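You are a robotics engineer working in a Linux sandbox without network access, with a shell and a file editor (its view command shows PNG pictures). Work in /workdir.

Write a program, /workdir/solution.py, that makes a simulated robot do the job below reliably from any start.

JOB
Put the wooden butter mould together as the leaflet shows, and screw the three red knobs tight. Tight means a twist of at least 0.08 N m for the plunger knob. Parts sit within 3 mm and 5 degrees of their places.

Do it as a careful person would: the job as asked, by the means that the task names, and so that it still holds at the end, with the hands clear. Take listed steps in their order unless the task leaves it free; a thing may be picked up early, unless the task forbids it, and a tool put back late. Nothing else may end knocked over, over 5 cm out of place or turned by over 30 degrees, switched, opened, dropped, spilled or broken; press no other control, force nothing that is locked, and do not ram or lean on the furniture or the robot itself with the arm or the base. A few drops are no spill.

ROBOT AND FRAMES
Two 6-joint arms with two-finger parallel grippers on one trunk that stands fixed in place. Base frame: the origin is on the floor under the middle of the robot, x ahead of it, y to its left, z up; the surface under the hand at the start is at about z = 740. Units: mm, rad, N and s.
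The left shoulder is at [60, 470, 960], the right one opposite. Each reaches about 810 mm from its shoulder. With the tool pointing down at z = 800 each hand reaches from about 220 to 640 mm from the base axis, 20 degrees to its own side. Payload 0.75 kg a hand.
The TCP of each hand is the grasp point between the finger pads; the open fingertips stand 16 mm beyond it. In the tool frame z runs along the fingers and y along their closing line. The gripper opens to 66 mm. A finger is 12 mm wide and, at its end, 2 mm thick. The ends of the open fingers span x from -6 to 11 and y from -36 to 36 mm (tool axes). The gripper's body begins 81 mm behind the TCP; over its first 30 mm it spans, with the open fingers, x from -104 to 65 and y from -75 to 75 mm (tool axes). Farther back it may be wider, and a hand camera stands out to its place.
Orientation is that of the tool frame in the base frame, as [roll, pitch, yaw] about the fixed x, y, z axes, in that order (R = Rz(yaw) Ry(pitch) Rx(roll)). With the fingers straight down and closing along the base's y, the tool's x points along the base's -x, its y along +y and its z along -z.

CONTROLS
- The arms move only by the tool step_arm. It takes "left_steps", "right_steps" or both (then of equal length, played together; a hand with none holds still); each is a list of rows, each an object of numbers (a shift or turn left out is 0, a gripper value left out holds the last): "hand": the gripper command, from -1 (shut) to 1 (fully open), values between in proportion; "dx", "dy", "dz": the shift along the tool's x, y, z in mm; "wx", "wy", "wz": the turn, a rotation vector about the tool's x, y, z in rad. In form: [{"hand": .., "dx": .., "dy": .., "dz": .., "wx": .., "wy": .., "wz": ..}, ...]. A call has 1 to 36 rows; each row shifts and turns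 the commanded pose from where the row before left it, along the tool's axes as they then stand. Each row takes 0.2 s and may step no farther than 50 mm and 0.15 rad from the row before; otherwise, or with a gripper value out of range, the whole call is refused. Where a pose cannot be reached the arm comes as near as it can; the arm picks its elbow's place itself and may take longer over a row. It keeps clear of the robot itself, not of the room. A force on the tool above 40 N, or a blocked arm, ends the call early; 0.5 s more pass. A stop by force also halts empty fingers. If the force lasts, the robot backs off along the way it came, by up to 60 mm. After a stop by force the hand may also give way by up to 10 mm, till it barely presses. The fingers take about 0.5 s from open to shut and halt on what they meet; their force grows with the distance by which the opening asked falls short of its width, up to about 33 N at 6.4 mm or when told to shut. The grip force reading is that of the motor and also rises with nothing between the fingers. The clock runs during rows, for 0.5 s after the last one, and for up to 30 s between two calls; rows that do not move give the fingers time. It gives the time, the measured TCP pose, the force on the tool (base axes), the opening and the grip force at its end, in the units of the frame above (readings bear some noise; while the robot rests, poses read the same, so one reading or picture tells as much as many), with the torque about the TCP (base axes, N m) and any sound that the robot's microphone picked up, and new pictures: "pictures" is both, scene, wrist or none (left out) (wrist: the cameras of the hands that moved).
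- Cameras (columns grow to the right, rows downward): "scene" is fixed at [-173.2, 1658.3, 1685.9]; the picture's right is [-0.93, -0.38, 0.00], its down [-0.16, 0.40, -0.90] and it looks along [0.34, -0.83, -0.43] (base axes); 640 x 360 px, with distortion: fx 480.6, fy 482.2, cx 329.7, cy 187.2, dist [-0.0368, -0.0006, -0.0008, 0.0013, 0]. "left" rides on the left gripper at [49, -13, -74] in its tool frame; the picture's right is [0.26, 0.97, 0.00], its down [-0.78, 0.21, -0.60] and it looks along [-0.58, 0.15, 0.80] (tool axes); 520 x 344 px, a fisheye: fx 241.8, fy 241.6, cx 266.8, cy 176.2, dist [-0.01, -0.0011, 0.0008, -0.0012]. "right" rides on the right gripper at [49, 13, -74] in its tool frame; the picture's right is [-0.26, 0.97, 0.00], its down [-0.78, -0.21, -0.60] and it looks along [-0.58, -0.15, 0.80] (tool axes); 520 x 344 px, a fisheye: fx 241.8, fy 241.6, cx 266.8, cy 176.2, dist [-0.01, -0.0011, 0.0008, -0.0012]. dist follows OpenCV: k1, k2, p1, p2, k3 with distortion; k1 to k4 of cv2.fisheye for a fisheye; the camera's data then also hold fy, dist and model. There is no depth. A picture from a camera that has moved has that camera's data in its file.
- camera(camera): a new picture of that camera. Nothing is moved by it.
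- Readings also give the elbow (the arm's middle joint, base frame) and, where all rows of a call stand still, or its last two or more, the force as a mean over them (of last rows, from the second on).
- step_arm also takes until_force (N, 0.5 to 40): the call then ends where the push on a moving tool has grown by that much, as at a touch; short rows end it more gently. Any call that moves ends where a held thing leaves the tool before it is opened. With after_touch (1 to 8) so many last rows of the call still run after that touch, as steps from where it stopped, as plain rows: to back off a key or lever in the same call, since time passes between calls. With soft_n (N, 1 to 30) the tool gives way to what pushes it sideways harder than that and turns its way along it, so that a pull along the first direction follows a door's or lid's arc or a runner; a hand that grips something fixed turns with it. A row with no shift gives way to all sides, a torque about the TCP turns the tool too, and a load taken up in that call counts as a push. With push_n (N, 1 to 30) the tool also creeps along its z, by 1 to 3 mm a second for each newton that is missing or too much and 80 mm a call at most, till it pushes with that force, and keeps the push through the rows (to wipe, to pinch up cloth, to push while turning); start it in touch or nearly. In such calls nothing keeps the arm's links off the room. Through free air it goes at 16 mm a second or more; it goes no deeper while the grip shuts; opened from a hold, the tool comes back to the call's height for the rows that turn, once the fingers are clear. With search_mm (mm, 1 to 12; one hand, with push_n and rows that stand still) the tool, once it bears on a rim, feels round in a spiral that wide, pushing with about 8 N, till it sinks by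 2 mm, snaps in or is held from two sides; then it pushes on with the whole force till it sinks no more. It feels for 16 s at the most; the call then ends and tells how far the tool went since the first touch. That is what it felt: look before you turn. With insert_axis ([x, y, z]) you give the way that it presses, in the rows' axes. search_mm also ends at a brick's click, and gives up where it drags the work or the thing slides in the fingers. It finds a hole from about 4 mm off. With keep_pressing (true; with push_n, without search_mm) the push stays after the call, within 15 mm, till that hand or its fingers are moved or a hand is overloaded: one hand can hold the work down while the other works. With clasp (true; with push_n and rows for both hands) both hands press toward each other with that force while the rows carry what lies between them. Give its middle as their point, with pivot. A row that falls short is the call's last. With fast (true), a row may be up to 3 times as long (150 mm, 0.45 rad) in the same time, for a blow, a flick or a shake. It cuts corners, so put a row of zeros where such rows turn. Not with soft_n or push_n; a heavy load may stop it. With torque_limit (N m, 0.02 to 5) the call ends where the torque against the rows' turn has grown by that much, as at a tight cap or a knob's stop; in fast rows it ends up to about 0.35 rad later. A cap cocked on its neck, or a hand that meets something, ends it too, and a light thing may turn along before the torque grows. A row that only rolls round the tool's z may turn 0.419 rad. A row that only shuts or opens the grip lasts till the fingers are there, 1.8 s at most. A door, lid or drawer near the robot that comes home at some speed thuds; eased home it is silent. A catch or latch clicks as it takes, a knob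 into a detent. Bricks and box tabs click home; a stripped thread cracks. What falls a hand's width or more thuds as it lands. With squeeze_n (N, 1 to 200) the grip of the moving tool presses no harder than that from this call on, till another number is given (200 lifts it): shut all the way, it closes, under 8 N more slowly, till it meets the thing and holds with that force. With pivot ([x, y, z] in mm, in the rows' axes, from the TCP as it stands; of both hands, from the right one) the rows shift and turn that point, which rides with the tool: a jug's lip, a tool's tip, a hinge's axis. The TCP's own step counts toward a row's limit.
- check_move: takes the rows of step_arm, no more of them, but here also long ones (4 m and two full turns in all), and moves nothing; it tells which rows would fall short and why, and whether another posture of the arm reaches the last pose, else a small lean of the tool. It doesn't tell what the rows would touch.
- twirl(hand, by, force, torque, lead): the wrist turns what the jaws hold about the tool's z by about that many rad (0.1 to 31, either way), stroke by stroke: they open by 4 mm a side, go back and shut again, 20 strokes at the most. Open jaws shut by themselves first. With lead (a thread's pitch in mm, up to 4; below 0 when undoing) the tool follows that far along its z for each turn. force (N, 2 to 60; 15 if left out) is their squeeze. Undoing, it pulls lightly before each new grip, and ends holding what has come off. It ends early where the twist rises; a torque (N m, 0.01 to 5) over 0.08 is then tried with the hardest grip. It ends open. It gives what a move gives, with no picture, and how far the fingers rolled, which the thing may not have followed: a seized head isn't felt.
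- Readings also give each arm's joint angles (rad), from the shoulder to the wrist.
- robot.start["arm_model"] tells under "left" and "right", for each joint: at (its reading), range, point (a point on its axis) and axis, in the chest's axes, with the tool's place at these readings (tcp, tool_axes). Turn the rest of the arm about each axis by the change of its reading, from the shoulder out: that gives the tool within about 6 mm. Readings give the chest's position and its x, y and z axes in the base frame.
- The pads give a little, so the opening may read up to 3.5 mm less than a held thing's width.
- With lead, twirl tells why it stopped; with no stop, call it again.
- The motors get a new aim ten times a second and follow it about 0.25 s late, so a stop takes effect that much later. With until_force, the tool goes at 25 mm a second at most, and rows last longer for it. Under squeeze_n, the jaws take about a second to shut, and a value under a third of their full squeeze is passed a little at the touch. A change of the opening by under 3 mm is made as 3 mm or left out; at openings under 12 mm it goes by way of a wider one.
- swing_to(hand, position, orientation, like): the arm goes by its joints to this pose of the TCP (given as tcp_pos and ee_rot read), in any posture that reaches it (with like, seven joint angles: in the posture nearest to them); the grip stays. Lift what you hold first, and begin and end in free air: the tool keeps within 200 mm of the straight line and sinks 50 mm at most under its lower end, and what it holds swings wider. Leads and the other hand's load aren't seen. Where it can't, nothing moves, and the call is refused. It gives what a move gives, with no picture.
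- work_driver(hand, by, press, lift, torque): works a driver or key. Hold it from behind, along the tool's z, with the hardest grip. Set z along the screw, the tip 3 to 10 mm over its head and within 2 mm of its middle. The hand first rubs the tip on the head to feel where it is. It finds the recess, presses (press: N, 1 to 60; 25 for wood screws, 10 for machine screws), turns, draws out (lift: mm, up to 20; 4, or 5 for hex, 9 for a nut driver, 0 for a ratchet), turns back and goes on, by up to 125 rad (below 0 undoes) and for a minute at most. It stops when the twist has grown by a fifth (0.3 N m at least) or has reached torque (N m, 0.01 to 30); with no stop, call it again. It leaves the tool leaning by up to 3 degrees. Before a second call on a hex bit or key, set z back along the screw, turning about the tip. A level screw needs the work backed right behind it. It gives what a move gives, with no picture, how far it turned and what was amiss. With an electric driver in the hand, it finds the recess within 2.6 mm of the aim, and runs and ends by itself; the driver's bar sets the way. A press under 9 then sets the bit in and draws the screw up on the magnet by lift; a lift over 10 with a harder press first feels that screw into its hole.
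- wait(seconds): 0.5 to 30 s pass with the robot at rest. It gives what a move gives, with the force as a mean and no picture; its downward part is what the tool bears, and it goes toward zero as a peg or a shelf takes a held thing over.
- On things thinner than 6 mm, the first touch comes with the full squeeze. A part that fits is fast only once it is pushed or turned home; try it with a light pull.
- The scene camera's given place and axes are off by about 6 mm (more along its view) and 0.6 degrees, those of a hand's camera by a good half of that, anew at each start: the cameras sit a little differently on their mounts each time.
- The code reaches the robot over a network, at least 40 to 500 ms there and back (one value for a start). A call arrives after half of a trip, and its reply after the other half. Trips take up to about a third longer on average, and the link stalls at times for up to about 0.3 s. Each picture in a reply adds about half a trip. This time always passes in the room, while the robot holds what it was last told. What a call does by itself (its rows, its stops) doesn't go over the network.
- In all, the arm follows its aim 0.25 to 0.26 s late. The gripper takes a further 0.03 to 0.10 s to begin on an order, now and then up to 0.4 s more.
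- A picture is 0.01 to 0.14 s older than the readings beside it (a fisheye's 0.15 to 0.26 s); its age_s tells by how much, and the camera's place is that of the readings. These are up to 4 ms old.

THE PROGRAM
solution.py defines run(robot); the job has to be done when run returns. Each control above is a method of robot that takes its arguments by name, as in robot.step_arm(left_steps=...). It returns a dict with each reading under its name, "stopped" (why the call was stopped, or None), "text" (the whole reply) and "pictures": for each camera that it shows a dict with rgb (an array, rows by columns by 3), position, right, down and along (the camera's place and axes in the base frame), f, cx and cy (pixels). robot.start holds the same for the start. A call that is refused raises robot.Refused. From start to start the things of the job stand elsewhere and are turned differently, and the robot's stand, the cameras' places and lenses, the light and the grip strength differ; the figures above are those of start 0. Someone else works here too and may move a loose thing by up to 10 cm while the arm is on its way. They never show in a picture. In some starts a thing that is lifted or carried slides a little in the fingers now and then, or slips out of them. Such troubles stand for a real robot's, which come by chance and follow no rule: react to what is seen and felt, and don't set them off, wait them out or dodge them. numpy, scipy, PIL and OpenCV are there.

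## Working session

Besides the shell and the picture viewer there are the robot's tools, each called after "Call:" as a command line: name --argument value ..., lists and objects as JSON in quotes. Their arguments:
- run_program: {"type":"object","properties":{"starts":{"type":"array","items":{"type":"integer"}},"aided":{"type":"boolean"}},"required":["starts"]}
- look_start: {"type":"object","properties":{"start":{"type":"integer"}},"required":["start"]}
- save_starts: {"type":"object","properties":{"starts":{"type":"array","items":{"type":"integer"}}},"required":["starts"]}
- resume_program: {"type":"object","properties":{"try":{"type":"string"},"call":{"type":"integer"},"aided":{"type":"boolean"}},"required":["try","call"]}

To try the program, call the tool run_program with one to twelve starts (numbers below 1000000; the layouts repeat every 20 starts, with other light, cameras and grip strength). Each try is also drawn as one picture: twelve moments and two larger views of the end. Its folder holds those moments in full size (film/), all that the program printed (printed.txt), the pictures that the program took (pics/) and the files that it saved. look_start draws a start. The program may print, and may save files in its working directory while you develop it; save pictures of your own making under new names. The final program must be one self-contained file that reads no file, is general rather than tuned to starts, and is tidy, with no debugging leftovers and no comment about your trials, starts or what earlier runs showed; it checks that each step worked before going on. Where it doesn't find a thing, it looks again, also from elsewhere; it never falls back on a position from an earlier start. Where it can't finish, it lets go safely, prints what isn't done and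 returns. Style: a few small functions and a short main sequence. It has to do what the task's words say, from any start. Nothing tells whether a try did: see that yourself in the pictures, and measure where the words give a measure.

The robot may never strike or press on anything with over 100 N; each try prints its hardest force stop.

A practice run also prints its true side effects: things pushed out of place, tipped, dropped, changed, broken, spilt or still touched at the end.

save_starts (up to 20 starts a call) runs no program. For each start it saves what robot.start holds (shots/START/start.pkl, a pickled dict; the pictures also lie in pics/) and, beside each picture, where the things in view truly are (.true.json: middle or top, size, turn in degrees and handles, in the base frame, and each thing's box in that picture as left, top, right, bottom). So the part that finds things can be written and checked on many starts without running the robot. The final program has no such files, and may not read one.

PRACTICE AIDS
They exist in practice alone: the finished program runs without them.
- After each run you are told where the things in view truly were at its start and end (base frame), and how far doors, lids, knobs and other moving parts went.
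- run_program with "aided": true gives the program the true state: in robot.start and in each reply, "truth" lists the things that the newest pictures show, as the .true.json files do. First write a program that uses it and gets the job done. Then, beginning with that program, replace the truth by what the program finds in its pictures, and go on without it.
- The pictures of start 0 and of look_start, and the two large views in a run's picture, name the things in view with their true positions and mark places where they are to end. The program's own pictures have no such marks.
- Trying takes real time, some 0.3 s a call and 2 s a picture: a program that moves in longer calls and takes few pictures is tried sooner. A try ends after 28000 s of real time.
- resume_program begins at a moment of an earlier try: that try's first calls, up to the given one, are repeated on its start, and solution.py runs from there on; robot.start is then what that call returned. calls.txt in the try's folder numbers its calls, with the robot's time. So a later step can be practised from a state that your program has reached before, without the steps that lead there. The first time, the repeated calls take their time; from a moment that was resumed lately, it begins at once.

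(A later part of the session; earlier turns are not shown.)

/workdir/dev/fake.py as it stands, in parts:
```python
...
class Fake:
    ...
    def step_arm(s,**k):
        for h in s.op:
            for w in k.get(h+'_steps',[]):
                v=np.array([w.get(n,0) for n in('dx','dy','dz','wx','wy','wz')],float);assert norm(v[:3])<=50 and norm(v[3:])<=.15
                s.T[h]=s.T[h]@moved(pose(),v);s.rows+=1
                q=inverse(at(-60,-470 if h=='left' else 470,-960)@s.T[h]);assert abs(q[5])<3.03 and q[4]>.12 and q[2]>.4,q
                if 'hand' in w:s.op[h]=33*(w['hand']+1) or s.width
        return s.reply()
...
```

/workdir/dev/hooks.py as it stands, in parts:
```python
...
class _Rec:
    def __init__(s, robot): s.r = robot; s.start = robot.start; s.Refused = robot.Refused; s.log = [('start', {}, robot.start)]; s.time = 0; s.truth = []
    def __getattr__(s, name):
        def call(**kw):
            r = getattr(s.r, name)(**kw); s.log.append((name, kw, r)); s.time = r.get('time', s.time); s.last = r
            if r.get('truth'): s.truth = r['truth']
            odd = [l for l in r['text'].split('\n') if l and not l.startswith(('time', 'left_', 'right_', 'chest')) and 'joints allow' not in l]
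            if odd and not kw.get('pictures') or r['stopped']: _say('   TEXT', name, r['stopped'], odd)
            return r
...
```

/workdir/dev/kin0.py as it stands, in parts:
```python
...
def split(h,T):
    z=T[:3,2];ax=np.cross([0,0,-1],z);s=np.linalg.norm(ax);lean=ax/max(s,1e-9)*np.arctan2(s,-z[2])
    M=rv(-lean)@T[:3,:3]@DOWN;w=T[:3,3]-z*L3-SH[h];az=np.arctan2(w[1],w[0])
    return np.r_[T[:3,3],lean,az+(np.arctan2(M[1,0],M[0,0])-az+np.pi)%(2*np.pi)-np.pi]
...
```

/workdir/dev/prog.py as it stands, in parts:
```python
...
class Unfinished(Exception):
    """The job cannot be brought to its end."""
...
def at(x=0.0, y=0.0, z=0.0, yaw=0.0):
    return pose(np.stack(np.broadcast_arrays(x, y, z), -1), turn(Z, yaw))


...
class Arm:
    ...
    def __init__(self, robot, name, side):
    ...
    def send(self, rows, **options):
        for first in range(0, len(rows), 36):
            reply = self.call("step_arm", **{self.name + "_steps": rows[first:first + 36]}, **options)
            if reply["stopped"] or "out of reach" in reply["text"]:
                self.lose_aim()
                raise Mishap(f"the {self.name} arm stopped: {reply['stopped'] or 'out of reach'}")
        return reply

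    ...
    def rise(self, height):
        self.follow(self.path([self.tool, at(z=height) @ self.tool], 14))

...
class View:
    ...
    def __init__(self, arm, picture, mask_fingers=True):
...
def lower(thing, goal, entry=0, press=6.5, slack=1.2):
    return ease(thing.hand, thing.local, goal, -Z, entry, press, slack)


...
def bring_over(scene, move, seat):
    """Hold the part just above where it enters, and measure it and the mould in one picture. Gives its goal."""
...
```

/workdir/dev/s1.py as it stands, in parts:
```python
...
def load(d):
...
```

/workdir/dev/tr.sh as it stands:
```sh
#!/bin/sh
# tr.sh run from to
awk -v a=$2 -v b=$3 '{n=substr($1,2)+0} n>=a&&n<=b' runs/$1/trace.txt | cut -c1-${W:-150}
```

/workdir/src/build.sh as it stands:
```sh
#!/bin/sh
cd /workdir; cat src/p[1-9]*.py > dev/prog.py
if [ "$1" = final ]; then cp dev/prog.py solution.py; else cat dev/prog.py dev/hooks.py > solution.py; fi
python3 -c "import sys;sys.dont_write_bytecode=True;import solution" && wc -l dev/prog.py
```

```bash
cd /workdir; python3 - <<'E'
import pickle, numpy as np
L=pickle.load(open('runs/016_start7/log.pkl','rb'))
print(len(L))
for i in range(619,len(L)):
    n,k,r=L[i]
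    print(i,n,str(k)[:200])
    if n=='twirl' or i==621: print(r['text'])
    if r.get('truth'): print([t for t in r['truth'] if 'knob' in t['name']])
E
cat runs/016_start7/printed.txt | tail -30; ls runs/016_start7 | grep -v ov_; tail -12 runs/016_start7/calls.txt
```

```text
629
619 step_arm {'right_steps': [{'dx': 1.4388956430771036, 'dy': -0.4121171516725505, 'dz': 0.4644044346468964, 'wx': 0.000385834862757279, 'wy': 0.0060964355446026935, 'wz': 5.5063381102768685e-05}]}
[{'name': 'plunger knob', 'centre': [663.0, -277.0, 753.0], 'size': [32.0, 32.0, 26.0], 'yaw': -9.0, 'tilt': 0, 'foot_top_z': [740.0, 766.0]}, {'name': 'plunger knob', 'centre': [532.0, -302.0, 753.0], 'size': [32.0, 32.0, 26.0], 'yaw': -96.0, 'tilt': 0, 'foot_top_z': [740.0, 766.0]}, {'name': 'plunger knob', 'centre': [282.0, -69.0, 863.0], 'size': [32.0, 32.0, 26.0], 'yaw': 82.0, 'tilt': 0, 'foot_top_z': [850.0, 876.0]}]
620 step_arm {'right_steps': [{'dx': 1.0602621232969325, 'dy': -0.3830666767836865, 'dz': 0.3913053887516754, 'wx': 0.00027184352235797563, 'wy': 0.0044030054466477056, 'wz': 4.724929850397224e-05}]}
[{'name': 'plunger knob', 'centre': [663.0, -277.0, 753.0], 'size': [32.0, 32.0, 26.0], 'yaw': -9.0, 'tilt': 0, 'foot_top_z': [740.0, 766.0]}, {'name': 'plunger knob', 'centre': [532.0, -302.0, 753.0], 'size': [32.0, 32.0, 26.0], 'yaw': -96.0, 'tilt': 0, 'foot_top_z': [740.0, 766.0]}, {'name': 'plunger knob', 'centre': [282.0, -69.0, 863.0], 'size': [32.0, 32.0, 26.0], 'yaw': 83.0, 'tilt': 0, 'foot_top_z': [850.0, 876.0]}]
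621 step_arm {'right_steps': [{'dx': 0.6113122168263951, 'dy': -0.4669143136758889, 'dz': 0.2993270345831875, 'wx': 0.00013500368116492348, 'wy': 0.0024325800414339736, 'wz': 3.77324421448044e-05}]}
time: 804.9
left_tcp_pos: [375.3, 527.1, 1018.4]
left_ee_rot: [3.103, 0.004, 3.117]
left_ft_force: [-5.5, -1.6, -3.1]
left_ft_torque: [0.03, -0.2, 0.0]
left_opening: 65.9
left_grasp_force: 0.0
left_joint angles: [-0.155, -0.122, 0.0, 1.852, -0.037, 1.405, -0.176]
left_elbow: [81.9, 473.0, 1265.0]
right_tcp_pos: [284.4, -75.4, 870.7]
right_ee_rot: [3.112, 0.002, -2.185]
right_ft_force: [2.3, 5.4, 7.6]
right_ft_torque: [-0.11, 0.07, 0.0]
right_opening: 30.2
right_grasp_force: 32.8
right_joint angles: [1.04, 0.45, 0.0, 1.581, 0.033, 1.107, 0.068]
right_elbow: [153.1, -311.0, 1203.9]
right joints allow a turn about the tool's z of: [2.967, -3.142]
chest position: [0.0, 0.1, 960.2]
chest axes: [[1.0, 0.0, 0.0001], [0.0, 1.0, 0.0], [-0.0001, 0.0, 1.0]]
[{'name': 'plunger knob', 'centre': [663.0, -277.0, 753.0], 'size': [32.0, 32.0, 26.0], 'yaw': -9.0, 'tilt': 0, 'foot_top_z': [740.0, 766.0]}, {'name': 'plunger knob', 'centre': [532.0, -302.0, 753.0], 'size': [32.0, 32.0, 26.0], 'yaw': -96.0, 'tilt': 0, 'foot_top_z': [740.0, 766.0]}, {'name': 'plunger knob', 'centre': [282.0, -70.0, 863.0], 'size': [32.0, 32.0, 26.0], 'yaw': 83.0, 'tilt': 0, 'foot_top_z': [850.0, 876.0]}]
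622 twirl {'hand': 'right', 'by': 20, 'torque': 0.12, 'lead': 2}
time: 874.2
left_tcp_pos: [375.5, 527.2, 1018.5]
left_ee_rot: [3.103, 0.004, 3.117]
left_ft_force: [-5.4, -1.1, -2.2]
left_mean force: [-5.7, -1.7, -2.7]
left_ft_torque: [-0.01, -0.14, 0.03]
left_opening: 65.9
left_grasp_force: 0.0
left_joint angles: [-0.155, -0.122, 0.0, 1.85, -0.037, 1.405, -0.176]
left_elbow: [81.9, 473.0, 1265.0]
right_tcp_pos: [287.1, -73.5, 861.9]
right_ee_rot: [-3.11, -0.008, 1.526]
right_ft_force: [0.9, 3.2, 2.8]
right_mean force: [1.12, 2.62, 2.21]
right_ft_torque: [-0.19, 0.07, 0.1]
right_opening: 65.9
right_grasp_force: 0.1
right_joint angles: [1.037, 0.48, 0.0, 1.564, 0.035, 1.105, 2.635]
right_elbow: [157.1, -305.0, 1198.9]
chest position: [0.1, 0.1, 960.2]
chest axes: [[1.0, 0.0, 0.0], [0.0, 1.0, 0.0], [0.0, 0.0, 1.0]]
fingers rolled: 5.061
strokes: 5
[{'name': 'plunger knob', 'centre': [663.0, -277.0, 753.0], 'size': [32.0, 32.0, 26.0], 'yaw': -9.0, 'tilt': 0, 'foot_top_z': [740.0, 766.0]}, {'name': 'plunger knob', 'centre': [532.0, -302.0, 753.0], 'size': [32.0, 32.0, 26.0], 'yaw': -96.0, 'tilt': 0, 'foot_top_z': [740.0, 766.0]}, {'name': 'plunger knob', 'centre': [281.0, -70.0, 862.0], 'size': [32.0, 32.0, 26.0], 'yaw': 159.0, 'tilt': 0, 'foot_top_z': [849.0, 875.0]}]
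623 twirl {'hand': 'right', 'by': 20, 'torque': 0.12, 'lead': 2}
time: 943.6
left_tcp_pos: [375.5, 527.1, 1018.6]
left_ee_rot: [3.105, 0.003, 3.117]
left_ft_force: [2.8, -0.7, 1.4]
left_mean force: [1.65, -0.34, 1.34]
left_ft_torque: [0.04, 0.19, 0.03]
left_opening: 65.9
left_grasp_force: 0.0
left_joint angles: [-0.155, -0.122, 0.0, 1.85, -0.037, 1.405, -0.176]
left_elbow: [81.9, 473.0, 1265.0]
right_tcp_pos: [287.6, -75.1, 857.8]
right_ee_rot: [-3.103, 0.002, 1.515]
right_ft_force: [-0.8, 0.1, 0.2]
right_mean force: [-0.42, 0.35, 0.77]
right_ft_torque: [0.06, 0.01, 0.03]
right_opening: 65.7
right_grasp_force: 0.0
right_joint angles: [1.033, 0.49, 0.0, 1.562, 0.037, 1.108, 2.642]
right_elbow: [159.0, -303.0, 1197.1]
chest position: [0.1, 0.1, 960.2]
chest axes: [[1.0, 0.0, 0.0], [0.0, 1.0, 0.0], [0.0, 0.0, 1.0]]
fingers rolled: 4.241
strokes: 3
[{'name': 'plunger knob', 'centre': [663.0, -277.0, 753.0], 'size': [32.0, 32.0, 26.0], 'yaw': -9.0, 'tilt': 0, 'foot_top_z': [740.0, 766.0]}, {'name': 'plunger knob', 'centre': [532.0, -302.0, 753.0], 'size': [32.0, 32.0, 26.0], 'yaw': -96.0, 'tilt': 0, 'foot_top_z': [740.0, 766.0]}, {'name': 'plunger knob', 'centre': [281.0, -71.0, 861.0], 'size': [32.0, 32.0, 26.0], 'yaw': -108.0, 'tilt': 0, 'foot_top_z': [848.0, 874.0]}]
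624 twirl {'hand': 'right', 'by': 20, 'torque': 0.12, 'lead': 2}
time: 1010.0
left_tcp_pos: [375.5, 527.2, 1018.5]
left_ee_rot: [3.105, 0.003, 3.117]
left_ft_force: [2.0, -0.5, 1.3]
left_mean force: [1.43, -0.46, 0.96]
left_ft_torque: [0.0, 0.17, -0.03]
left_opening: 65.9
left_grasp_force: 0.1
left_joint angles: [-0.157, -0.122, 0.0, 1.85, -0.037, 1.405, -0.176]
left_elbow: [81.9, 473.0, 1265.0]
right_tcp_pos: [285.6, -73.2, 860.7]
right_ee_rot: [-3.107, 0.009, 1.473]
right_ft_force: [-2.1, -2.2, -0.4]
right_mean force: [-1.76, -2.85, 0.0]
right_ft_torque: [-0.1, -0.03, 0.07]
right_opening: 62.8
right_grasp_force: 0.0
right_joint angles: [1.042, 0.489, 0.0, 1.555, 0.031, 1.119, 2.697]
right_elbow: [158.1, -303.2, 1197.0]
chest position: [0.1, 0.1, 960.2]
chest axes: [[1.0, 0.0, 0.0], [0.0, 1.0, 0.0], [0.0, 0.0, 1.0]]
fingers rolled: 7.313
strokes: 6
[{'name': 'plunger knob', 'centre': [663.0, -277.0, 753.0], 'size': [32.0, 32.0, 26.0], 'yaw': -9.0, 'tilt': 0, 'foot_top_z': [740.0, 766.0]}, {'name': 'plunger knob', 'centre': [532.0, -302.0, 753.0], 'size': [32.0, 32.0, 26.0], 'yaw': -96.0, 'tilt': 0, 'foot_top_z': [740.0, 766.0]}, {'name': 'plunger knob', 'centre': [281.0, -70.0, 860.0], 'size': [32.0, 32.0, 26.0], 'yaw': -147.0, 'tilt': 0, 'foot_top_z': [847.0, 873.0]}]
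625 step_arm {'right_steps': [{'hand': 0.4545454545454546}, {'dz': 0.0}]}
[{'name': 'plunger knob', 'centre': [663.0, -277.0, 753.0], 'size': [32.0, 32.0, 26.0], 'yaw': -9.0, 'tilt': 0, 'foot_top_z': [740.0, 766.0]}, {'name': 'plunger knob', 'centre': [532.0, -302.0, 753.0], 'size': [32.0, 32.0, 26.0], 'yaw': -96.0, 'tilt': 0, 'foot_top_z': [740.0, 766.0]}, {'name': 'plunger knob', 'centre': [281.0, -70.0, 860.0], 'size': [32.0, 32.0, 26.0], 'yaw': -147.0, 'tilt': 0, 'foot_top_z': [847.0, 873.0]}]
626 step_arm {'right_steps': [{'dx': 5.312518464795742, 'dy': 2.7913556760291875, 'dz': -20.644437384779124, 'wx': -0.023161412242414182, 'wy': 0.04010739625521887, 'wz': 0.0065610211001776815}, {'dx': -0.10983501
[{'name': 'plunger knob', 'centre': [663.0, -277.0, 753.0], 'size': [32.0, 32.0, 26.0], 'yaw': -9.0, 'tilt': 0, 'foot_top_z': [740.0, 766.0]}, {'name': 'plunger knob', 'centre': [532.0, -302.0, 753.0], 'size': [32.0, 32.0, 26.0], 'yaw': -96.0, 'tilt': 0, 'foot_top_z': [740.0, 766.0]}, {'name': 'plunger knob', 'centre': [281.0, -70.0, 860.0], 'size': [32.0, 32.0, 26.0], 'yaw': -147.0, 'tilt': 0, 'foot_top_z': [847.0, 873.0]}]
627 step_arm {'right_steps': [{'hand': 1.0}, {'dz': 0.0}]}
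[{'name': 'plunger knob', 'centre': [663.0, -277.0, 753.0], 'size': [32.0, 32.0, 26.0], 'yaw': -9.0, 'tilt': 0, 'foot_top_z': [740.0, 766.0]}, {'name': 'plunger knob', 'centre': [532.0, -302.0, 753.0], 'size': [32.0, 32.0, 26.0], 'yaw': -96.0, 'tilt': 0, 'foot_top_z': [740.0, 766.0]}, {'name': 'plunger knob', 'centre': [281.0, -70.0, 860.0], 'size': [32.0, 32.0, 26.0], 'yaw': -147.0, 'tilt': 0, 'foot_top_z': [847.0, 873.0]}]
628 step_arm {'right_steps': [{'dz': 0.0}], 'pictures': 'wrist'}
[{'name': 'plunger knob', 'centre': [663.0, -277.0, 753.0], 'size': [32.0, 32.0, 26.0], 'yaw': -9.0, 'tilt': 0, 'foot_top_z': [740.0, 766.0]}, {'name': 'plunger knob', 'centre': [281.0, -70.0, 860.0], 'size': [32.0, 32.0, 26.0], 'yaw': -147.0, 'tilt': 0, 'foot_top_z': [847.0, 873.0]}]
calls.txt
film
film.png
log.pkl
pics
printed.txt
solution.py
trace.txt
617 801.5 s step_arm
618 802.3 s step_arm
619 803.2 s step_arm
620 804.0 s step_arm
621 804.9 s step_arm
622 874.2 s twirl
623 943.6 s twirl
624 1010.0 s twirl
625 1011.3 s step_arm
626 1012.9 s step_arm
627 1014.2 s step_arm
628 1015.0 s step_arm
```

```bash
cd /workdir; cat > solution.py <<'E'
import numpy as np, pickle
def run(robot):
    F=open('trace.txt','w'); log=[]
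    def show(tag,r):
        log.append((tag,r))
        k=[t for t in r.get('truth',[]) if 'knob' in t['name'] and t['centre'][2]>800]
        odd=[l for l in r['text'].split('\n') if l and not l.startswith(('time','left_','right_','chest')) and 'joints allow' not in l]
        print(tag,r['time'],r['right_tcp_pos'],r['right_ee_rot'],'q7',r['right_joint angles'][6],'F',r['right_ft_force'],'T',r['right_ft_torque'],'op',r['right_opening'],r['right_grasp_force'],r['stopped'],odd,[(t['centre'],t['yaw'],t['tilt']) for t in k],file=F,flush=True)
        return r
    def go(tag,rows,**k): return show(tag,robot.step_arm(right_steps=rows,**k))
    r=show('start',robot.start)
    for s in range(14):
        q=r['right_joint angles'][6]
        n=int((2.9-q)/0.3)+1
        r=go('fwd',[{'wz':(2.9-q)/n}]*n,torque_limit=0.1,squeeze_n=10)
        if r['stopped'] or r['right_joint angles'][6]<2.8:
            r=show('wait',robot.wait(seconds=1))
            if s>2: break
        r=go('open',[{'hand':0.4},{'dz':0.0}])
        q=r['right_joint angles'][6]
        n=int((2.9+q)/0.41)+1
        r=go('back',[{'wz':-(2.9+q)/n}]*n+[{'dz':0.8 if s else -2.0}])
        r=go('shut',[{'hand':-1.0},{'dz':0.0}])
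    r=go('open',[{'hand':0.4},{'dz':0.0}],pictures='wrist')
    pickle.dump(log,open('log.pkl','wb'))
E
```

```text
(no output)
```

Call:
resume_program --try "016_start7" --call 621 --aided true

```text
start 7: the program ran to its end; ended at 895 s after 31 calls; force stops 0; side effects: none; picture: runs/017_start7/film.png
truly, at the start (base frame, mm): mould base middle [396.0, 61.0, 751.0], turned -91.0 degrees; mould side middle [413.0, 386.0, 776.0], turned -89.0 degrees; mould side middle [455.0, 387.0, 776.0], turned -89.0 degrees; mould divider middle [428.0, -168.0, 772.0], turned -101.0 degrees; mould divider middle [472.0, -176.0, 772.0], turned -101.0 degrees; mould end middle [515.0, -184.0, 788.0], turned -101.0 degrees; mould end middle [558.0, -192.0, 788.0], turned -101.0 degrees; butter plunger middle [733.0, 487.0, 785.0], turned 16.0 degrees; butter plunger middle [533.0, 354.0, 785.0], turned -90.0 degrees; butter plunger middle [607.0, 423.0, 785.0], turned -44.0 degrees; mould yoke middle [564.0, 178.0, 746.0], turned -79.0 degrees; plunger knob middle [663.0, -277.0, 753.0], turned -9.0 degrees; plunger knob middle [532.0, -302.0, 753.0], turned -96.0 degrees; plunger knob middle [367.0, -211.0, 753.0], turned 3.0 degrees; short draining rack middle [493.0, -180.0, 750.0], turned -101.0 degrees; long draining rack middle [434.0, 386.0, 750.0], turned -89.0 degrees
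truly, at the end (base frame, mm): mould base middle [282.0, -9.0, 751.0], turned -91.0 degrees; mould side middle [313.0, -11.0, 784.0], turned -92.0 degrees; mould side middle [251.0, -8.0, 784.0], turned -92.0 degrees; mould divider middle [281.0, -40.0, 788.0], turned 178.0 degrees; mould divider middle [283.0, 22.0, 787.0], turned 178.0 degrees; mould end middle [279.0, -103.0, 803.0], turned 178.0 degrees; mould end middle [284.0, 83.0, 803.0], turned -2.0 degrees; butter plunger middle [282.0, -10.0, 808.0], turned -1.0 degrees; butter plunger middle [284.0, 52.0, 808.0], turned 179.0 degrees; butter plunger middle [280.0, -71.0, 808.0], turned -89.0 degrees; mould yoke middle [282.0, -10.0, 832.0], turned -92.0 degrees; plunger knob middle [663.0, -277.0, 753.0], turned -9.0 degrees; plunger knob middle [532.0, -302.0, 753.0], turned -96.0 degrees; plunger knob middle [280.0, -71.0, 855.0], turned 84.0 degrees; short draining rack middle [491.0, -180.0, 750.0], turned -101.0 degrees; long draining rack middle [433.0, 386.0, 750.0], turned -89.0 degrees
```

```bash
cd /workdir; cat runs/017_start7/trace.txt | sed "s/, /,/g" | cut -c1-330
```

```text
start 804.9 [284.4,-75.2,870.8] [3.112,0.002,-2.185] q7 0.068 F [1.8,6.4,7.4] T [-0.14,0.08,-0.02] op 30.2 32.1 None [] [([282.0,-70.0,863.0],83.0,0)]
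fwd 808.7 [284.6,-76.8,870.4] [-3.112,-0.007,1.274] q7 2.889 F [0.9,2.3,3.4] T [-0.07,-0.02,0.02] op 30.7 11.0 None [] [([282.0,-71.0,863.0],-79.0,1)]
open 810.0 [284.4,-77.2,870.3] [-3.112,-0.004,1.265] q7 2.899 F [-2.0,-2.3,2.1] T [0.21,-0.11,0.04] op 46.6 0.1 None [] [([282.0,-70.0,862.0],-80.0,0)]
back 813.8 [284.7,-79.2,867.7] [-3.114,0.016,0.768] q7 -2.89 F [-0.1,0.5,1.4] T [0.11,0.01,0.0] op 46.6 0.1 None [] [([282.0,-70.0,862.0],-80.0,0)]
shut 815.9 [284.3,-79.0,867.7] [-3.112,0.016,0.777] q7 -2.899 F [-2.3,-1.7,-0.3] T [0.13,-0.15,0.03] op 31.3 9.0 None [] [([283.0,-72.0,863.0],-80.0,2)]
fwd 820.5 [283.0,-78.6,867.9] [-3.107,0.002,1.274] q7 2.887 F [-2.7,-0.6,0.6] T [0.11,0.1,0.01] op 29.4 8.4 None [] [([280.0,-74.0,862.0],-36.0,2)]
open 822.0 [283.5,-78.9,867.9] [-3.105,0.002,1.268] q7 2.892 F [-1.8,-2.4,0.6] T [0.13,-0.12,0.05] op 46.2 0.1 None [] [([281.0,-70.0,861.0],-35.0,0)]
back 825.8 [284.2,-79.8,867.8] [-3.115,0.019,0.763] q7 -2.885 F [-3.3,-4.7,0.7] T [0.09,-0.16,0.0] op 46.2 0.0 None [] [([281.0,-70.0,861.0],-35.0,0)]
shut 827.9 [283.8,-80.1,867.8] [-3.116,0.021,0.77] q7 -2.892 F [-0.5,-0.4,2.4] T [-0.2,0.11,0.01] op 31.1 7.6 None [] [([283.0,-73.0,862.0],-34.0,1)]
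fwd 833.3 [283.0,-78.8,867.9] [-3.105,0.002,1.273] q7 2.887 F [-2.3,-3.1,0.5] T [0.05,0.13,0.0] op 29.4 8.5 None [] [([280.0,-73.0,861.0],8.0,1)]
open 834.6 [284.1,-79.6,867.8] [-3.112,0.005,1.26] q7 2.902 F [-3.8,-6.4,0.8] T [0.12,-0.15,-0.02] op 46.4 0.1 None [] [([281.0,-72.0,860.0],8.0,0)]
back 838.4 [284.0,-79.7,867.8] [-3.117,0.019,0.775] q7 -2.894 F [-2.9,-3.7,0.9] T [0.0,-0.07,0.03] op 46.4 0.1 None [] [([281.0,-72.0,860.0],8.0,0)]
shut 840.9 [283.9,-79.7,867.8] [-3.117,0.019,0.782] q7 -2.901 F [-3.8,-6.8,-0.2] T [0.18,-0.16,0.01] op 31.3 8.0 None [] [([283.0,-73.0,861.0],9.0,1)]
fwd 846.9 [283.6,-78.7,867.6] [-3.107,0.002,1.271] q7 2.89 F [-1.5,-0.4,1.1] T [-0.06,-0.03,0.05] op 31.1 9.3 None [] [([281.0,-72.0,861.0],39.0,1)]
open 848.1 [283.6,-79.9,867.7] [-3.108,0.005,1.266] q7 2.897 F [-3.8,-5.9,0.2] T [0.19,-0.08,-0.01] op 46.2 0.1 None [] [([281.0,-71.0,859.0],39.0,0)]
back 852.1 [284.2,-79.8,867.6] [-3.117,0.018,0.764] q7 -2.885 F [-2.3,-5.4,1.4] T [0.01,0.06,-0.03] op 46.2 0.0 None [] [([281.0,-71.0,859.0],39.0,0)]
shut 854.1 [283.9,-79.6,867.6] [-3.116,0.018,0.773] q7 -2.894 F [-3.4,-4.7,1.6] T [0.03,-0.05,0.02] op 31.3 8.5 None [] [([283.0,-73.0,859.0],39.0,1)]
fwd 859.2 [283.4,-78.8,867.4] [-3.109,0.0,1.276] q7 2.887 F [-1.7,-2.4,1.0] T [0.11,-0.03,0.02] op 31.3 7.8 None [] [([281.0,-72.0,859.0],67.0,0)]
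open 860.4 [283.4,-78.8,867.4] [-3.108,0.002,1.271] q7 2.892 F [-0.8,0.7,1.8] T [-0.15,0.05,0.03] op 46.2 0.0 None [] [([281.0,-71.0,858.0],67.0,0)]
back 864.2 [283.9,-79.0,867.4] [-3.114,0.016,0.764] q7 -2.885 F [-1.1,-1.7,1.6] T [-0.18,0.15,-0.05] op 46.2 0.3 None [] [([281.0,-71.0,858.0],67.0,0)]
shut 866.5 [283.8,-78.9,867.4] [-3.114,0.016,0.775] q7 -2.896 F [-2.5,-2.3,1.8] T [-0.15,0.04,0.0] op 30.7 9.2 None [] [([283.0,-72.0,858.0],68.0,1)]
fwd 871.5 [284.2,-78.9,866.9] [-3.108,0.0,1.274] q7 2.885 F [-2.9,-2.8,0.3] T [0.12,-0.04,0.06] op 30.4 8.4 None [] [([282.0,-72.0,857.0],95.0,1)]
open 872.8 [284.2,-78.9,866.9] [-3.108,0.002,1.267] q7 2.892 F [-1.2,-0.5,1.9] T [-0.1,0.02,0.09] op 46.4 0.0 None [] [([282.0,-72.0,857.0],94.0,1)]
back 876.6 [284.9,-78.9,867.0] [-3.114,0.014,0.759] q7 -2.882 F [-1.5,-3.2,0.9] T [0.0,0.02,-0.01] op 46.4 0.1 None [] [([282.0,-72.0,857.0],94.0,1)]
shut 878.7 [284.9,-78.6,867.0] [-3.114,0.014,0.77] q7 -2.892 F [-0.6,0.2,2.5] T [-0.23,0.11,0.04] op 31.5 8.1 None [] [([283.0,-73.0,857.0],95.0,1)]
fwd 883.3 [283.9,-78.8,866.4] [-3.108,0.0,1.27] q7 2.89 F [-1.4,-2.3,2.8] T [-0.12,0.21,-0.01] op 31.5 8.4 None [] [([281.0,-73.0,856.0],125.0,1)]
open 884.5 [284.1,-78.8,866.4] [-3.108,0.0,1.265] q7 2.896 F [-2.0,-3.0,2.3] T [-0.18,0.07,0.08] op 46.4 0.0 None [] [([281.0,-71.0,856.0],125.0,0)]
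back 888.4 [284.8,-78.3,866.2] [-3.114,0.014,0.77] q7 -2.89 F [-0.3,1.1,3.0] T [-0.14,0.14,-0.05] op 46.4 0.0 None [] [([281.0,-71.0,856.0],125.0,0)]
shut 890.5 [285.0,-78.3,866.2] [-3.112,0.014,0.772] q7 -2.894 F [-0.6,-1.0,3.0] T [-0.19,0.1,-0.01] op 30.9 8.4 None [] [([282.0,-73.0,856.0],126.0,1)]
fwd 892.0 [286.6,-78.0,865.8] [-3.128,0.024,-0.052] q7 -2.07 F [3.5,3.9,1.9] T [-0.16,0.08,-0.05] op 30.0 5.5 stopped in row 5 (right hand): the torque grew by the amount asked; the commanded pose is now the measured one ['stopped in row 5 (right hand): the torque grew by the amount asked; the commanded pose is now the measured 
wait 893.6 [286.7,-78.0,865.9] [-3.126,0.026,-0.037] q7 -2.087 F [1.5,1.6,0.4] T [0.02,0.04,-0.06] op 29.4 9.1 None [] [([277.0,-73.0,856.0],85.0,2)]
open 894.7 [286.1,-77.7,865.9] [-3.126,0.025,-0.035] q7 -2.087 F [1.0,1.2,-0.4] T [0.06,0.03,-0.05] op 46.4 0.1 None [] [([280.0,-71.0,855.0],84.0,0)]
```

```bash
cd /workdir; cat > solution.py <<'E'
import numpy as np, pickle
def run(robot):
    F=open('trace.txt','w'); log=[]
    def show(tag,r,extra=''):
        log.append((tag,r))
        k=[t for t in r.get('truth',[]) if 'knob' in t['name'] and t['centre'][2]>800 or 'base' in t['name'] or 'butter' in t['name'] and t['centre'][1]<-50]
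        odd=[l[:30] for l in r['text'].split('\n') if l and not l.startswith(('time','left_','right_','chest')) and 'joints allow' not in l]
        print(tag,extra,r['right_tcp_pos'],'q7',r['right_joint angles'][6],'F',r['right_ft_force'],'T',r['right_ft_torque'][2],'op',r['right_opening'],r['right_grasp_force'],odd,[(t['centre'],t['yaw'],t['tilt']) if 'knob' in t['name'] else t['yaw'] for t in k],file=F,flush=True)
        return r
    def go(tag,rows,**k): return show(tag,robot.step_arm(right_steps=rows,**k))
    r=show('start',robot.start)
    for s in range(14):
        q=r['right_joint angles'][6]
        n=int((2.9-q)/0.3)+1
        r=go('fwd',[{'wz':(2.9-q)/n}]*n,torque_limit=0.1,squeeze_n=10)
        if r['stopped'] or r['right_joint angles'][6]<2.8:
            if s>2: break
        r=robot.step_arm(right_steps=[{'hand':0.4},{'dz':0.0}])
        q=r['right_joint angles'][6]
        n=int((2.9+q)/0.41)+1
        r=robot.step_arm(right_steps=[{'wz':-(2.9+q)/n}]*n+[{'dz':0.8 if s else -2.0}])
        r=robot.step_arm(right_steps=[{'hand':-1.0},{'dz':0.0}])
    r=go('open',[{'hand':0.4},{'dz':0.0}])
    if r['right_joint angles'][6]>1: go('back',[{'wz':-.4}]*5)
    r=go('shut',[{'hand':-1.0},{'dz':0.0}],squeeze_n=200)
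    for i in range(45):
        r=robot.step_arm(right_steps=[{'wz':0.02}])
        T=[robot.step_arm(right_steps=[{'dz':0.0}]) for _ in range(6)]
        show('t',r,'%.3f'%np.mean([t['right_ft_torque'][2] for t in T]))
    r=go('open',[{'hand':0.4},{'dz':0.0}],pictures='wrist')
    pickle.dump(log,open('log.pkl','wb'))
E
```

```text
(no output)
```

Call:
resume_program --try "016_start7" --call 621 --aided true

```text
start 7: the program ran to its end; ended at 1162 s after 347 calls; force stops 0; side effects: none; picture: runs/018_start7/film.png
truly, at the start (base frame, mm): mould base middle [396.0, 61.0, 751.0], turned -91.0 degrees; mould side middle [413.0, 386.0, 776.0], turned -89.0 degrees; mould side middle [455.0, 387.0, 776.0], turned -89.0 degrees; mould divider middle [428.0, -168.0, 772.0], turned -101.0 degrees; mould divider middle [472.0, -176.0, 772.0], turned -101.0 degrees; mould end middle [515.0, -184.0, 788.0], turned -101.0 degrees; mould end middle [558.0, -192.0, 788.0], turned -101.0 degrees; butter plunger middle [733.0, 487.0, 785.0], turned 16.0 degrees; butter plunger middle [533.0, 354.0, 785.0], turned -90.0 degrees; butter plunger middle [607.0, 423.0, 785.0], turned -44.0 degrees; mould yoke middle [564.0, 178.0, 746.0], turned -79.0 degrees; plunger knob middle [663.0, -277.0, 753.0], turned -9.0 degrees; plunger knob middle [532.0, -302.0, 753.0], turned -96.0 degrees; plunger knob middle [367.0, -211.0, 753.0], turned 3.0 degrees; short draining rack middle [493.0, -180.0, 750.0], turned -101.0 degrees; long draining rack middle [434.0, 386.0, 750.0], turned -89.0 degrees
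truly, at the end (base frame, mm): mould base middle [280.0, -6.0, 751.0], turned -92.0 degrees; mould side middle [310.0, -7.0, 784.0], turned -92.0 degrees; mould side middle [248.0, -4.0, 784.0], turned -92.0 degrees; mould divider middle [278.0, -36.0, 787.0], turned 178.0 degrees; mould divider middle [280.0, 26.0, 787.0], turned 178.0 degrees; mould end middle [275.0, -99.0, 803.0], turned 178.0 degrees; mould end middle [282.0, 87.0, 803.0], turned -2.0 degrees; butter plunger middle [279.0, -5.0, 808.0], turned -2.0 degrees; butter plunger middle [277.0, -67.0, 808.0], turned -94.0 degrees; mould yoke middle [279.0, -5.0, 832.0], turned -92.0 degrees; plunger knob middle [663.0, -277.0, 753.0], turned -9.0 degrees; plunger knob middle [532.0, -302.0, 753.0], turned -96.0 degrees; plunger knob middle [277.0, -67.0, 855.0], turned 83.0 degrees; short draining rack middle [491.0, -180.0, 750.0], turned -101.0 degrees; long draining rack middle [433.0, 386.0, 750.0], turned -89.0 degrees
```

```bash
cd /workdir; cat runs/018_start7/trace.txt | sed "s/, /,/g; s/\.0\b//g" | cut -c1-200
```

```text
start  [284.4,-75.2,870.8] q7 0.068 F [1.8,6.4,7.4] T -0.02 op 30.2 32.1 [] [-91,-91,([282,-70,863],83,0)]
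fwd  [284.7,-76.7,870.4] q7 2.89 F [1.2,2.9,3.9] T 0.02 op 30.7 11 [] [-91,-92,([282,-71,863],-80,1)]
fwd  [283.2,-78.8,868.5] q7 2.885 F [-0.9,-0.4,1.1] T -0.02 op 29.4 8 [] [-91,-94,([280,-74,863],-36,2)]
fwd  [283.9,-78.6,868.7] q7 2.889 F [0.1,-0.4,0.9] T -0.03 op 30.9 9.2 [] [-91,-93,([282,-72,862],-2,1)]
fwd  [284.6,-79.2,867.8] q7 2.889 F [-2.9,-3.3,0.2] T 0.06 op 31.5 8.5 [] [-91,-93,([282,-73,860],28,1)]
fwd  [284.3,-78.6,867.8] q7 2.896 F [-1.7,-1.8,2.1] T 0 op 30.4 8.9 [] [-91,-92,([282,-72,859],60,1)]
fwd  [284,-78.9,866.8] q7 2.89 F [-2.1,-1.2,1.3] T 0.04 op 30.4 9 [] [-91,-94,([282,-73,858],92,1)]
fwd  [284.2,-78.9,866.1] q7 2.885 F [-1.5,-2.5,0.9] T 0.04 op 31.5 9 [] [-91,-93,([282,-73,856],124,2)]
fwd  [284.9,-78.4,865.9] q7 -2.173 F [-1.5,-3.6,-1.3] T -0.01 op 30.7 9 ['stopped in row 4 (right hand):'] [-91,-92,([282,-73,856],84,1)]
open  [284.7,-78.3,866.3] q7 -2.183 F [0.4,1.1,0.7] T 0.03 op 46.6 0.1 [] [-91,-92,([281,-72,855],84,0)]
shut  [284.8,-78.4,866.3] q7 -2.183 F [-0.4,-3.8,-0.6] T -0.01 op 30 32.6 [] [-91,-92,([281,-73,856],84,1)]
t 0.013 [285,-78.5,866.3] q7 -2.162 F [-1.5,-1.5,-0.4] T 0.05 op 30 32 [] [-91,-93,([281,-73,856],83,1)]
t 0.033 [284.8,-78.4,866.3] q7 -2.147 F [-2,-1.1,0.5] T 0.02 op 30 32 [] [-91,-94,([281,-73,856],82,1)]
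t 0.092 [284.5,-78.2,866.3] q7 -2.128 F [-1,-1,-0.1] T 0.12 op 30 32.2 [] [-91,-95,([280,-73,856],81,1)]
t 0.160 [284.4,-78.2,866.3] q7 -2.112 F [-1.1,-1.6,0.5] T 0.16 op 30 32.3 [] [-91,-95,([280,-73,856],80,1)]
t 0.213 [284.4,-78.1,866.3] q7 -2.094 F [1.5,2.3,0] T 0.22 op 30 32.2 [] [-91,-95,([280,-73,856],79,1)]
t 0.285 [284.4,-78,866.3] q7 -2.08 F [-0.7,-2.6,0.3] T 0.29 op 30 31.9 [] [-91,-96,([280,-72,856],78,1)]
t 0.407 [284.5,-77.8,866.3] q7 -2.068 F [1.8,2.6,0.2] T 0.4 op 30 32.2 [] [-91,-96,([280,-72,856],78,1)]
t 0.395 [284.6,-77.5,866.1] q7 -2.047 F [2.6,3.6,1.4] T 0.44 op 30 32.6 [] [-91,-96,([280,-72,856],78,0)]
t 0.388 [284.6,-77.6,866] q7 -2.035 F [-0.4,-2,1.4] T 0.41 op 30 31.6 [] [-91,-96,([280,-72,856],78,0)]
t 0.355 [284.6,-77.8,866] q7 -2.007 F [-0.2,-1.3,0.3] T 0.36 op 30 31.9 [] [-92,-96,([280,-72,856],78,1)]
t 0.373 [284.7,-78,866.1] q7 -1.991 F [2.8,4.7,3.5] T 0.4 op 30.2 32 [] [-92,-96,([279,-72,856],78,1)]
t 0.338 [285.1,-77.9,866.1] q7 -1.972 F [2.5,3.9,2.9] T 0.35 op 30.2 31.5 [] [-92,-96,([279,-72,856],78,1)]
t 0.312 [285.4,-77.8,865.9] q7 -1.946 F [4.3,4.6,2.1] T 0.31 op 30.2 31.6 [] [-92,-96,([279,-72,856],78,1)]
t 0.052 [285.3,-78.4,866.5] q7 -1.904 F [2.5,2.2,-0.1] T 0.04 op 29.6 32.2 [] [-92,-92,([278,-72,856],82,1)]
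t 0.060 [285.5,-78.5,866.5] q7 -1.885 F [2.1,2.6,1.4] T 0.07 op 29.4 31.9 [] [-92,-93,([278,-72,856],81,1)]
t 0.068 [285.7,-78.3,866.5] q7 -1.866 F [2.6,2.7,2.3] T 0.09 op 29.4 32.2 [] [-92,-93,([278,-71,856],81,1)]
t 0.048 [286.2,-78.3,866.3] q7 -1.847 F [0.8,0.5,0.2] T 0.04 op 29.2 31.9 [] [-92,-93,([278,-71,856],81,1)]
t 0.062 [286.5,-78.3,866.2] q7 -1.822 F [2.3,0.3,1.2] T 0.11 op 29 31.9 [] [-92,-94,([278,-71,856],79,1)]
t 0.145 [286.3,-78.3,866.2] q7 -1.815 F [0.1,-2.6,1.6] T 0.16 op 29 31.6 [] [-92,-95,([278,-71,856],79,1)]
t 0.210 [286.5,-78.5,866.2] q7 -1.801 F [-0.8,-2.6,0.8] T 0.24 op 29 31.9 [] [-92,-95,([278,-71,856],79,1)]
t 0.230 [286.9,-78.8,866.2] q7 -1.775 F [-0.3,-1.8,-0.4] T 0.2 op 28.8 31.9 [] [-92,-95,([278,-71,856],79,1)]
t 0.295 [286.8,-78.8,866.2] q7 -1.763 F [0.5,-1.9,1.1] T 0.3 op 28.8 31.9 [] [-92,-95,([278,-71,856],78,1)]
t 0.322 [286.9,-79.2,866.3] q7 -1.742 F [1.2,-1.4,2] T 0.33 op 28.8 32.3 [] [-92,-95,([278,-71,856],78,1)]
t 0.343 [287.1,-79.3,866.3] q7 -1.724 F [1.6,-1.9,1] T 0.35 op 28.6 31.7 [] [-92,-95,([278,-71,856],78,2)]
t 0.332 [287.3,-79.4,866.3] q7 -1.705 F [0.4,-2.5,1] T 0.33 op 28.6 31.8 [] [-92,-95,([278,-71,856],78,2)]
t 0.215 [287.4,-79.5,866.4] q7 -1.688 F [0.9,-2.5,0.9] T 0.33 op 28.6 32.2 [] [-92,-95,([277,-71,856],78,2)]
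t 0.268 [287.5,-79.4,866.5] q7 -1.662 F [4.3,2,4.4] T 0.27 op 28.3 31.9 [] [-92,-95,([277,-70,856],78,2)]
t 0.345 [287.6,-79.4,866.5] q7 -1.651 F [1.2,-3,1.8] T 0.36 op 28.3 31.8 [] [-92,-95,([277,-70,856],78,2)]
t 0.373 [287.7,-79.5,866.5] q7 -1.634 F [0.4,-2.6,2.6] T 0.38 op 28.3 32.3 [] [-92,-96,([277,-70,856],78,2)]
t 0.340 [287.7,-79.5,866.5] q7 -1.616 F [0.6,-2.2,0.7] T 0.45 op 28.3 31.5 [] [-92,-96,([277,-70,856],78,2)]
t 0.338 [287.7,-79.7,866.5] q7 -1.587 F [1.6,-2.4,1.5] T 0.31 op 27.9 32 [] [-92,-96,([277,-70,856],78,2)]
t 0.027 [287.9,-79.8,866.5] q7 -1.557 F [2.4,0.1,5.3] T 0.08 op 27.7 31.5 [] [-92,-95,([277,-69,856],78,2)]
t 0.043 [288,-79.7,866.2] q7 -1.525 F [1.5,-0.9,2.2] T 0.06 op 25.8 32.2 [] [-92,-91,([275,-68,856],83,2)]
t 0.007 [288.1,-79.7,866.2] q7 -1.504 F [4.2,1.3,2.4] T 0.03 op 25.6 32.2 [] [-92,-91,([275,-68,856],83,2)]
t 0.048 [288.1,-79.7,866.2] q7 -1.487 F [3.3,0.6,3.6] T 0.05 op 25.4 31.7 [] [-92,-91,([275,-67,856],83,2)]
t 0.055 [288.1,-79.7,866.2] q7 -1.47 F [2.6,-0.4,2.5] T 0.05 op 25.2 32.2 [] [-92,-92,([275,-67,856],83,2)]
t 0.073 [288.2,-79.8,866.2] q7 -1.449 F [1.8,-0.2,4.6] T 0.11 op 25.2 32.3 [] [-92,-92,([275,-67,856],83,2)]
t 0.120 [288.4,-79.8,866.2] q7 -1.429 F [2,-1.5,3.6] T 0.15 op 25 31.8 [] [-92,-92,([275,-67,856],82,2)]
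t 0.135 [288.5,-80.4,866.6] q7 -1.412 F [2.4,-2.3,1.4] T 0.2 op 25 31.9 [] [-92,-92,([275,-67,856],82,2)]
t 0.098 [288.6,-80.5,866.6] q7 -1.391 F [1.1,-3.6,3.9] T 0.12 op 24.8 31.8 [] [-92,-93,([275,-67,856],82,2)]
t -0.013 [291.3,-82.2,866.5] q7 -1.36 F [-0.9,-2.3,-0.8] T -0.03 op 0 25 ['stopped in row 1 (right hand):'] [-92,-92,([270,-63,858],84,5)]
t 0.063 [291.7,-82.6,866.5] q7 -1.351 F [1.5,0.8,0.2] T 0.04 op 0 24.8 [] [-92,-92,([271,-64,857],85,4)]
t 0.067 [291.8,-82.6,866.5] q7 -1.332 F [0.7,0.1,-0.5] T 0.05 op 0 24.5 [] [-92,-92,([271,-64,857],85,4)]
t 0.052 [291.8,-82.6,866.5] q7 -1.312 F [3,2.3,0.1] T 0.04 op 0 24.5 [] [-92,-91,([271,-64,857],85,4)]
t 0.072 [291.8,-83,866.3] q7 -1.293 F [3.5,2.9,0.6] T 0.05 op 0 25.4 [] [-92,-91,([271,-64,857],85,4)]
open  [291.6,-82.8,866.3] q7 -1.283 F [1.5,3,0.2] T 0.06 op 46 0.1 [] [-92,-94,([277,-67,855],83,0)]
```

```bash
cd /workdir
diff <(head -1373 runs/016_start7/solution.py) dev/prog.py && echo same
python3 - <<'E'
s=open('dev/hooks.py').read()
s=s.replace("""    def __init__(s, robot): s.r = robot; s.start = robot.start; s.Refused = robot.Refused; s.log = [('start', {}, robot.start)]; s.time = 0; s.truth = []
""","""    def __init__(s, robot):
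        s.r = robot; s.start = robot.start; s.Refused = robot.Refused; s.time = 0; s.truth = []; s.old = []
        if robot.start['time'] > 0:
            run, n = open('/workdir/dev/replay.txt').read().split(); s.old = _pk.load(open(f'/workdir/runs/{run}/log.pkl', 'rb'))[:int(n) + 1]; s.start = s.old[0][2]
        s.log = [('start', {}, s.start)]
""").replace("r = getattr(s.r, name)(**kw); s.log.append","""if len(s.log) < len(s.old): n, k, r = s.old[len(s.log)]; assert n == name and k.keys() == kw.keys(), (len(s.log), k, kw)
            else: r = getattr(s.r, name)(**kw)
            s.log.append""")
open('dev/hooks.py','w').write(s)
E
echo "016_start7 605" > dev/replay.txt; dev/tr.sh 016_start7 600 622 | grep -v ' m '
src/build.sh; cat >> solution.py <<'E'
def _tr(): return [(t['centre'],t['yaw'],t['tilt']) for t in _R.truth if ('knob' in t['name'] or 'butter' in t['name']) and t['centre'][2]>800 and t['centre'][1]<-50]
def screw_on(scene, move, seat):
    arm, knob = move.arm, move.thing
    for off in (5,4,3.2,2.4,1.6,0.8,0):
        goal = bring_over(scene, move, seat)
        print('OFF',off, lower(knob, at(off)@goal, seat.entry, 6.5, 0.5), _tr())
        arm.send([{'wz':0.3}]*7); print('rolled',_tr(),arm.bearing)
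        arm.aim=arm.aim@at(yaw=2.1)
        arm.rise(10); print('risen',_tr())
        if max(t['centre'][2] for t in _R.truth if 'butter' in t['name'])>811: break
        arm.rise(10)
    raise Unfinished('x')
E
```

```text
same
[600 t781]        l [ 0.09  0.25  1.3  -0.   -0.36  0.07] Fz 3.4 lead [ -4.   2.   7.   5.  -5. -13.]
[601 t782]        l [ 0.09  0.25  0.49 -0.   -0.36  0.07] Fz 3.6 lead [ -5.   3.   8.   5.  -7. -14.]
[601 t782]   eased 0.5 in 12 Fz 3.6 [ 0.09  0.25  0.49 -0.   -0.36  0.07]
[602 t783]   took 30.2 [ 0.    0.    0.49 -0.    0.33  0.  ]
[605 t790]   look right []
[606 t792]        l [-1.72  1.15 24.49 -1.23  0.75  0.45] Fz 2.8 lead [-14.  -9.  12.  15.  -7. -16.]
[607 t793]        l [ 0.23  0.33 22.57 -0.95  0.66  0.25] Fz 2.5 lead [-13.  -9.  15.  13. -12. -10.]
[608 t794]        l [ 0.4  -1.43 13.36 -0.25  0.37  0.04] Fz 3.3 lead [-9. -9.  5.  9. -1. -8.]
[609 t795]        l [ 0.11 -1.16 13.09 -0.15  0.43 -0.01] Fz 0.7 lead [-7. -8.  4.  7. -4. -6.]
[610 t796]        l [ 0.06 -1.26 12.63 -0.2   0.46 -0.02] Fz 0.9 lead [-5. -9.  4.  7. -9. -5.]
[611 t796]        l [ 0.83 -0.69 12.65 -0.06  0.26  0.04] Fz 2.2 lead [ -4.  -8.   4.   9. -10.  -3.]
[612 t797]        l [ 0.43 -0.46 12.65 -0.05  0.26 -0.02] Fz 1.2 lead [ -3.  -8.   4.   9. -11.  -3.]
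[613 t798]        l [-0.47 -0.2  11.73 -0.15  0.32 -0.02] Fz 1.3 lead [ -3.  -9.   4.   9. -12.  -4.]
[614 t799]        l [-0.46 -0.19 10.82 -0.2   0.35 -0.02] Fz 1.2 lead [ -4.  -7.   6.   9. -16.  -4.]
[615 t800]        l [ 0.03  0.66  9.47 -0.05  0.26 -0.02] Fz 1.6 lead [ -5.  -7.   7.   9. -15.  -5.]
[616 t801]        l [ 0.14  0.85  9.47 -0.    0.24 -0.02] Fz 2.7 lead [ -6.  -7.   8.   9. -13.  -6.]
[617 t802]        l [ 0.14  0.85  9.47 -0.    0.24 -0.02] Fz 2.7 lead [ -7.  -7.   9.   9. -12.  -7.]
[618 t802]        l [ 0.57  1.61  9.49  0.2   0.12 -0.02] Fz 3.9 lead [-8. -7. 10.  9. -6. -8.]
[619 t803]        l [ 0.36  1.23  9.48  0.1   0.18 -0.02] Fz 2.8 lead [-8. -7. 12.  9. -4. -9.]
[620 t804]        l [ 0.14  0.85  9.47 -0.01  0.23  0.09] Fz 2.9 lead [-9. -7. 14.  9. -3. -7.]
[621 t805]        l [ 0.14  0.85  9.47 -0.01  0.23  0.09] Fz 7.6 lead [-10.  -7.  15.   9.  -2.  -8.]
[621 t805]   BLOCKED 9.5 in 16 Fz 7.6 [ 0.14  0.85  9.47 -0.01  0.23  0.09]
[621 t805] PRINT knob stops at 9.471809946988742
[622 t874]    TEXT twirl None ['fingers rolled: 5.061', 'strokes: 5']
[622 t874] PRINT [ 3.48  4.75  0.3   0.03  0.05 -2.57] 2.8
1373 dev/prog.py
```

Call:
resume_program --try "016_start7" --call 605 --aided true

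```text
start 7: the program ran to its end; ended at 843 s after 18 calls; force stops 0; side effects: mould knob3 is still touched; picture: runs/019_start7/film.png
truly, at the start (base frame, mm): mould base middle [396.0, 61.0, 751.0], turned -91.0 degrees; mould side middle [413.0, 386.0, 776.0], turned -89.0 degrees; mould side middle [455.0, 387.0, 776.0], turned -89.0 degrees; mould divider middle [428.0, -168.0, 772.0], turned -101.0 degrees; mould divider middle [472.0, -176.0, 772.0], turned -101.0 degrees; mould end middle [515.0, -184.0, 788.0], turned -101.0 degrees; mould end middle [558.0, -192.0, 788.0], turned -101.0 degrees; butter plunger middle [733.0, 487.0, 785.0], turned 16.0 degrees; butter plunger middle [533.0, 354.0, 785.0], turned -90.0 degrees; butter plunger middle [607.0, 423.0, 785.0], turned -44.0 degrees; mould yoke middle [564.0, 178.0, 746.0], turned -79.0 degrees; plunger knob middle [663.0, -277.0, 753.0], turned -9.0 degrees; plunger knob middle [532.0, -302.0, 753.0], turned -96.0 degrees; plunger knob middle [367.0, -211.0, 753.0], turned 3.0 degrees; short draining rack middle [493.0, -180.0, 750.0], turned -101.0 degrees; long draining rack middle [434.0, 386.0, 750.0], turned -89.0 degrees
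truly, at the end (base frame, mm): mould base middle [282.0, -9.0, 751.0], turned -91.0 degrees; mould side middle [314.0, -9.0, 784.0], turned -91.0 degrees; mould side middle [252.0, -7.0, 784.0], turned -91.0 degrees; mould divider middle [282.0, -39.0, 788.0], turned 179.0 degrees; mould divider middle [284.0, 23.0, 787.0], turned 179.0 degrees; mould end middle [282.0, -101.0, 805.0], turned 179.0 degrees; mould end middle [285.0, 85.0, 804.0], turned -1.0 degrees; butter plunger middle [284.0, -7.0, 808.0], turned -1.0 degrees; mould yoke middle [285.0, -6.0, 835.0], turned -91.0 degrees; plunger knob middle [663.0, -277.0, 753.0], turned -9.0 degrees; plunger knob middle [532.0, -302.0, 753.0], turned -96.0 degrees; plunger knob middle [286.0, -67.0, 868.0], turned -41.0 degrees; short draining rack middle [491.0, -180.0, 750.0], turned -101.0 degrees; long draining rack middle [433.0, 386.0, 750.0], turned -89.0 degrees
```

```bash
cd /workdir; W=200 dev/tr.sh 019_start7 605 900 | grep -v -E ' m | l \['; tail -5 runs/019_start7/trace.txt
```

```text
[605 t790]   look right []
[614 t828]   BLOCKED 11.0 in 9 Fz 7.1 [ 0.13  1.06 11.02 -0.21  0.45 -0.01]
[614 t828] PRINT OFF 5 11.019404677796047 [([281.0, -70.0, 808.0], -91.0, 0), ([287.0, -69.0, 865.0], 82.0, 0)]
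[615 t830] PRINT rolled [([281.0, -68.0, 808.0], -91.0, 2), ([288.0, -74.0, 865.0], -38.0, 11)] 11.3
[616 t831] PRINT risen [([281.0, -69.0, 808.0], -91.0, 0), ([288.0, -72.0, 871.0], -38.0, 10)]
[619 t837]   look right []
[621 t840]   BLOCKED 8.8 in 2 Fz 12.4 [-0.91  4.06  8.78 -5.43  3.13  0.25]
[621 t840] PRINT OFF 4 8.776667922630281 [([283.0, -70.0, 809.0], -91.0, 4), ([284.0, -66.0, 864.0], 79.0, 4)]
[622 t842] PRINT rolled [([284.0, -68.0, 809.0], -91.0, 2), ([286.0, -67.0, 863.0], -41.0, 2)] 4.2
[623 t843] PRINT risen [([283.0, -68.0, 813.0], -91.0, 3), ([286.0, -67.0, 868.0], -41.0, 3)]
[623 t843] Traceback (most recent call last):
[623 t843] cpu 60.958484080000005
  File "solution.py", line 1457, in screw_on
    raise Unfinished('x')
<run_path>.Unfinished: x

[623 t843] cpu 60.958484080000005
```

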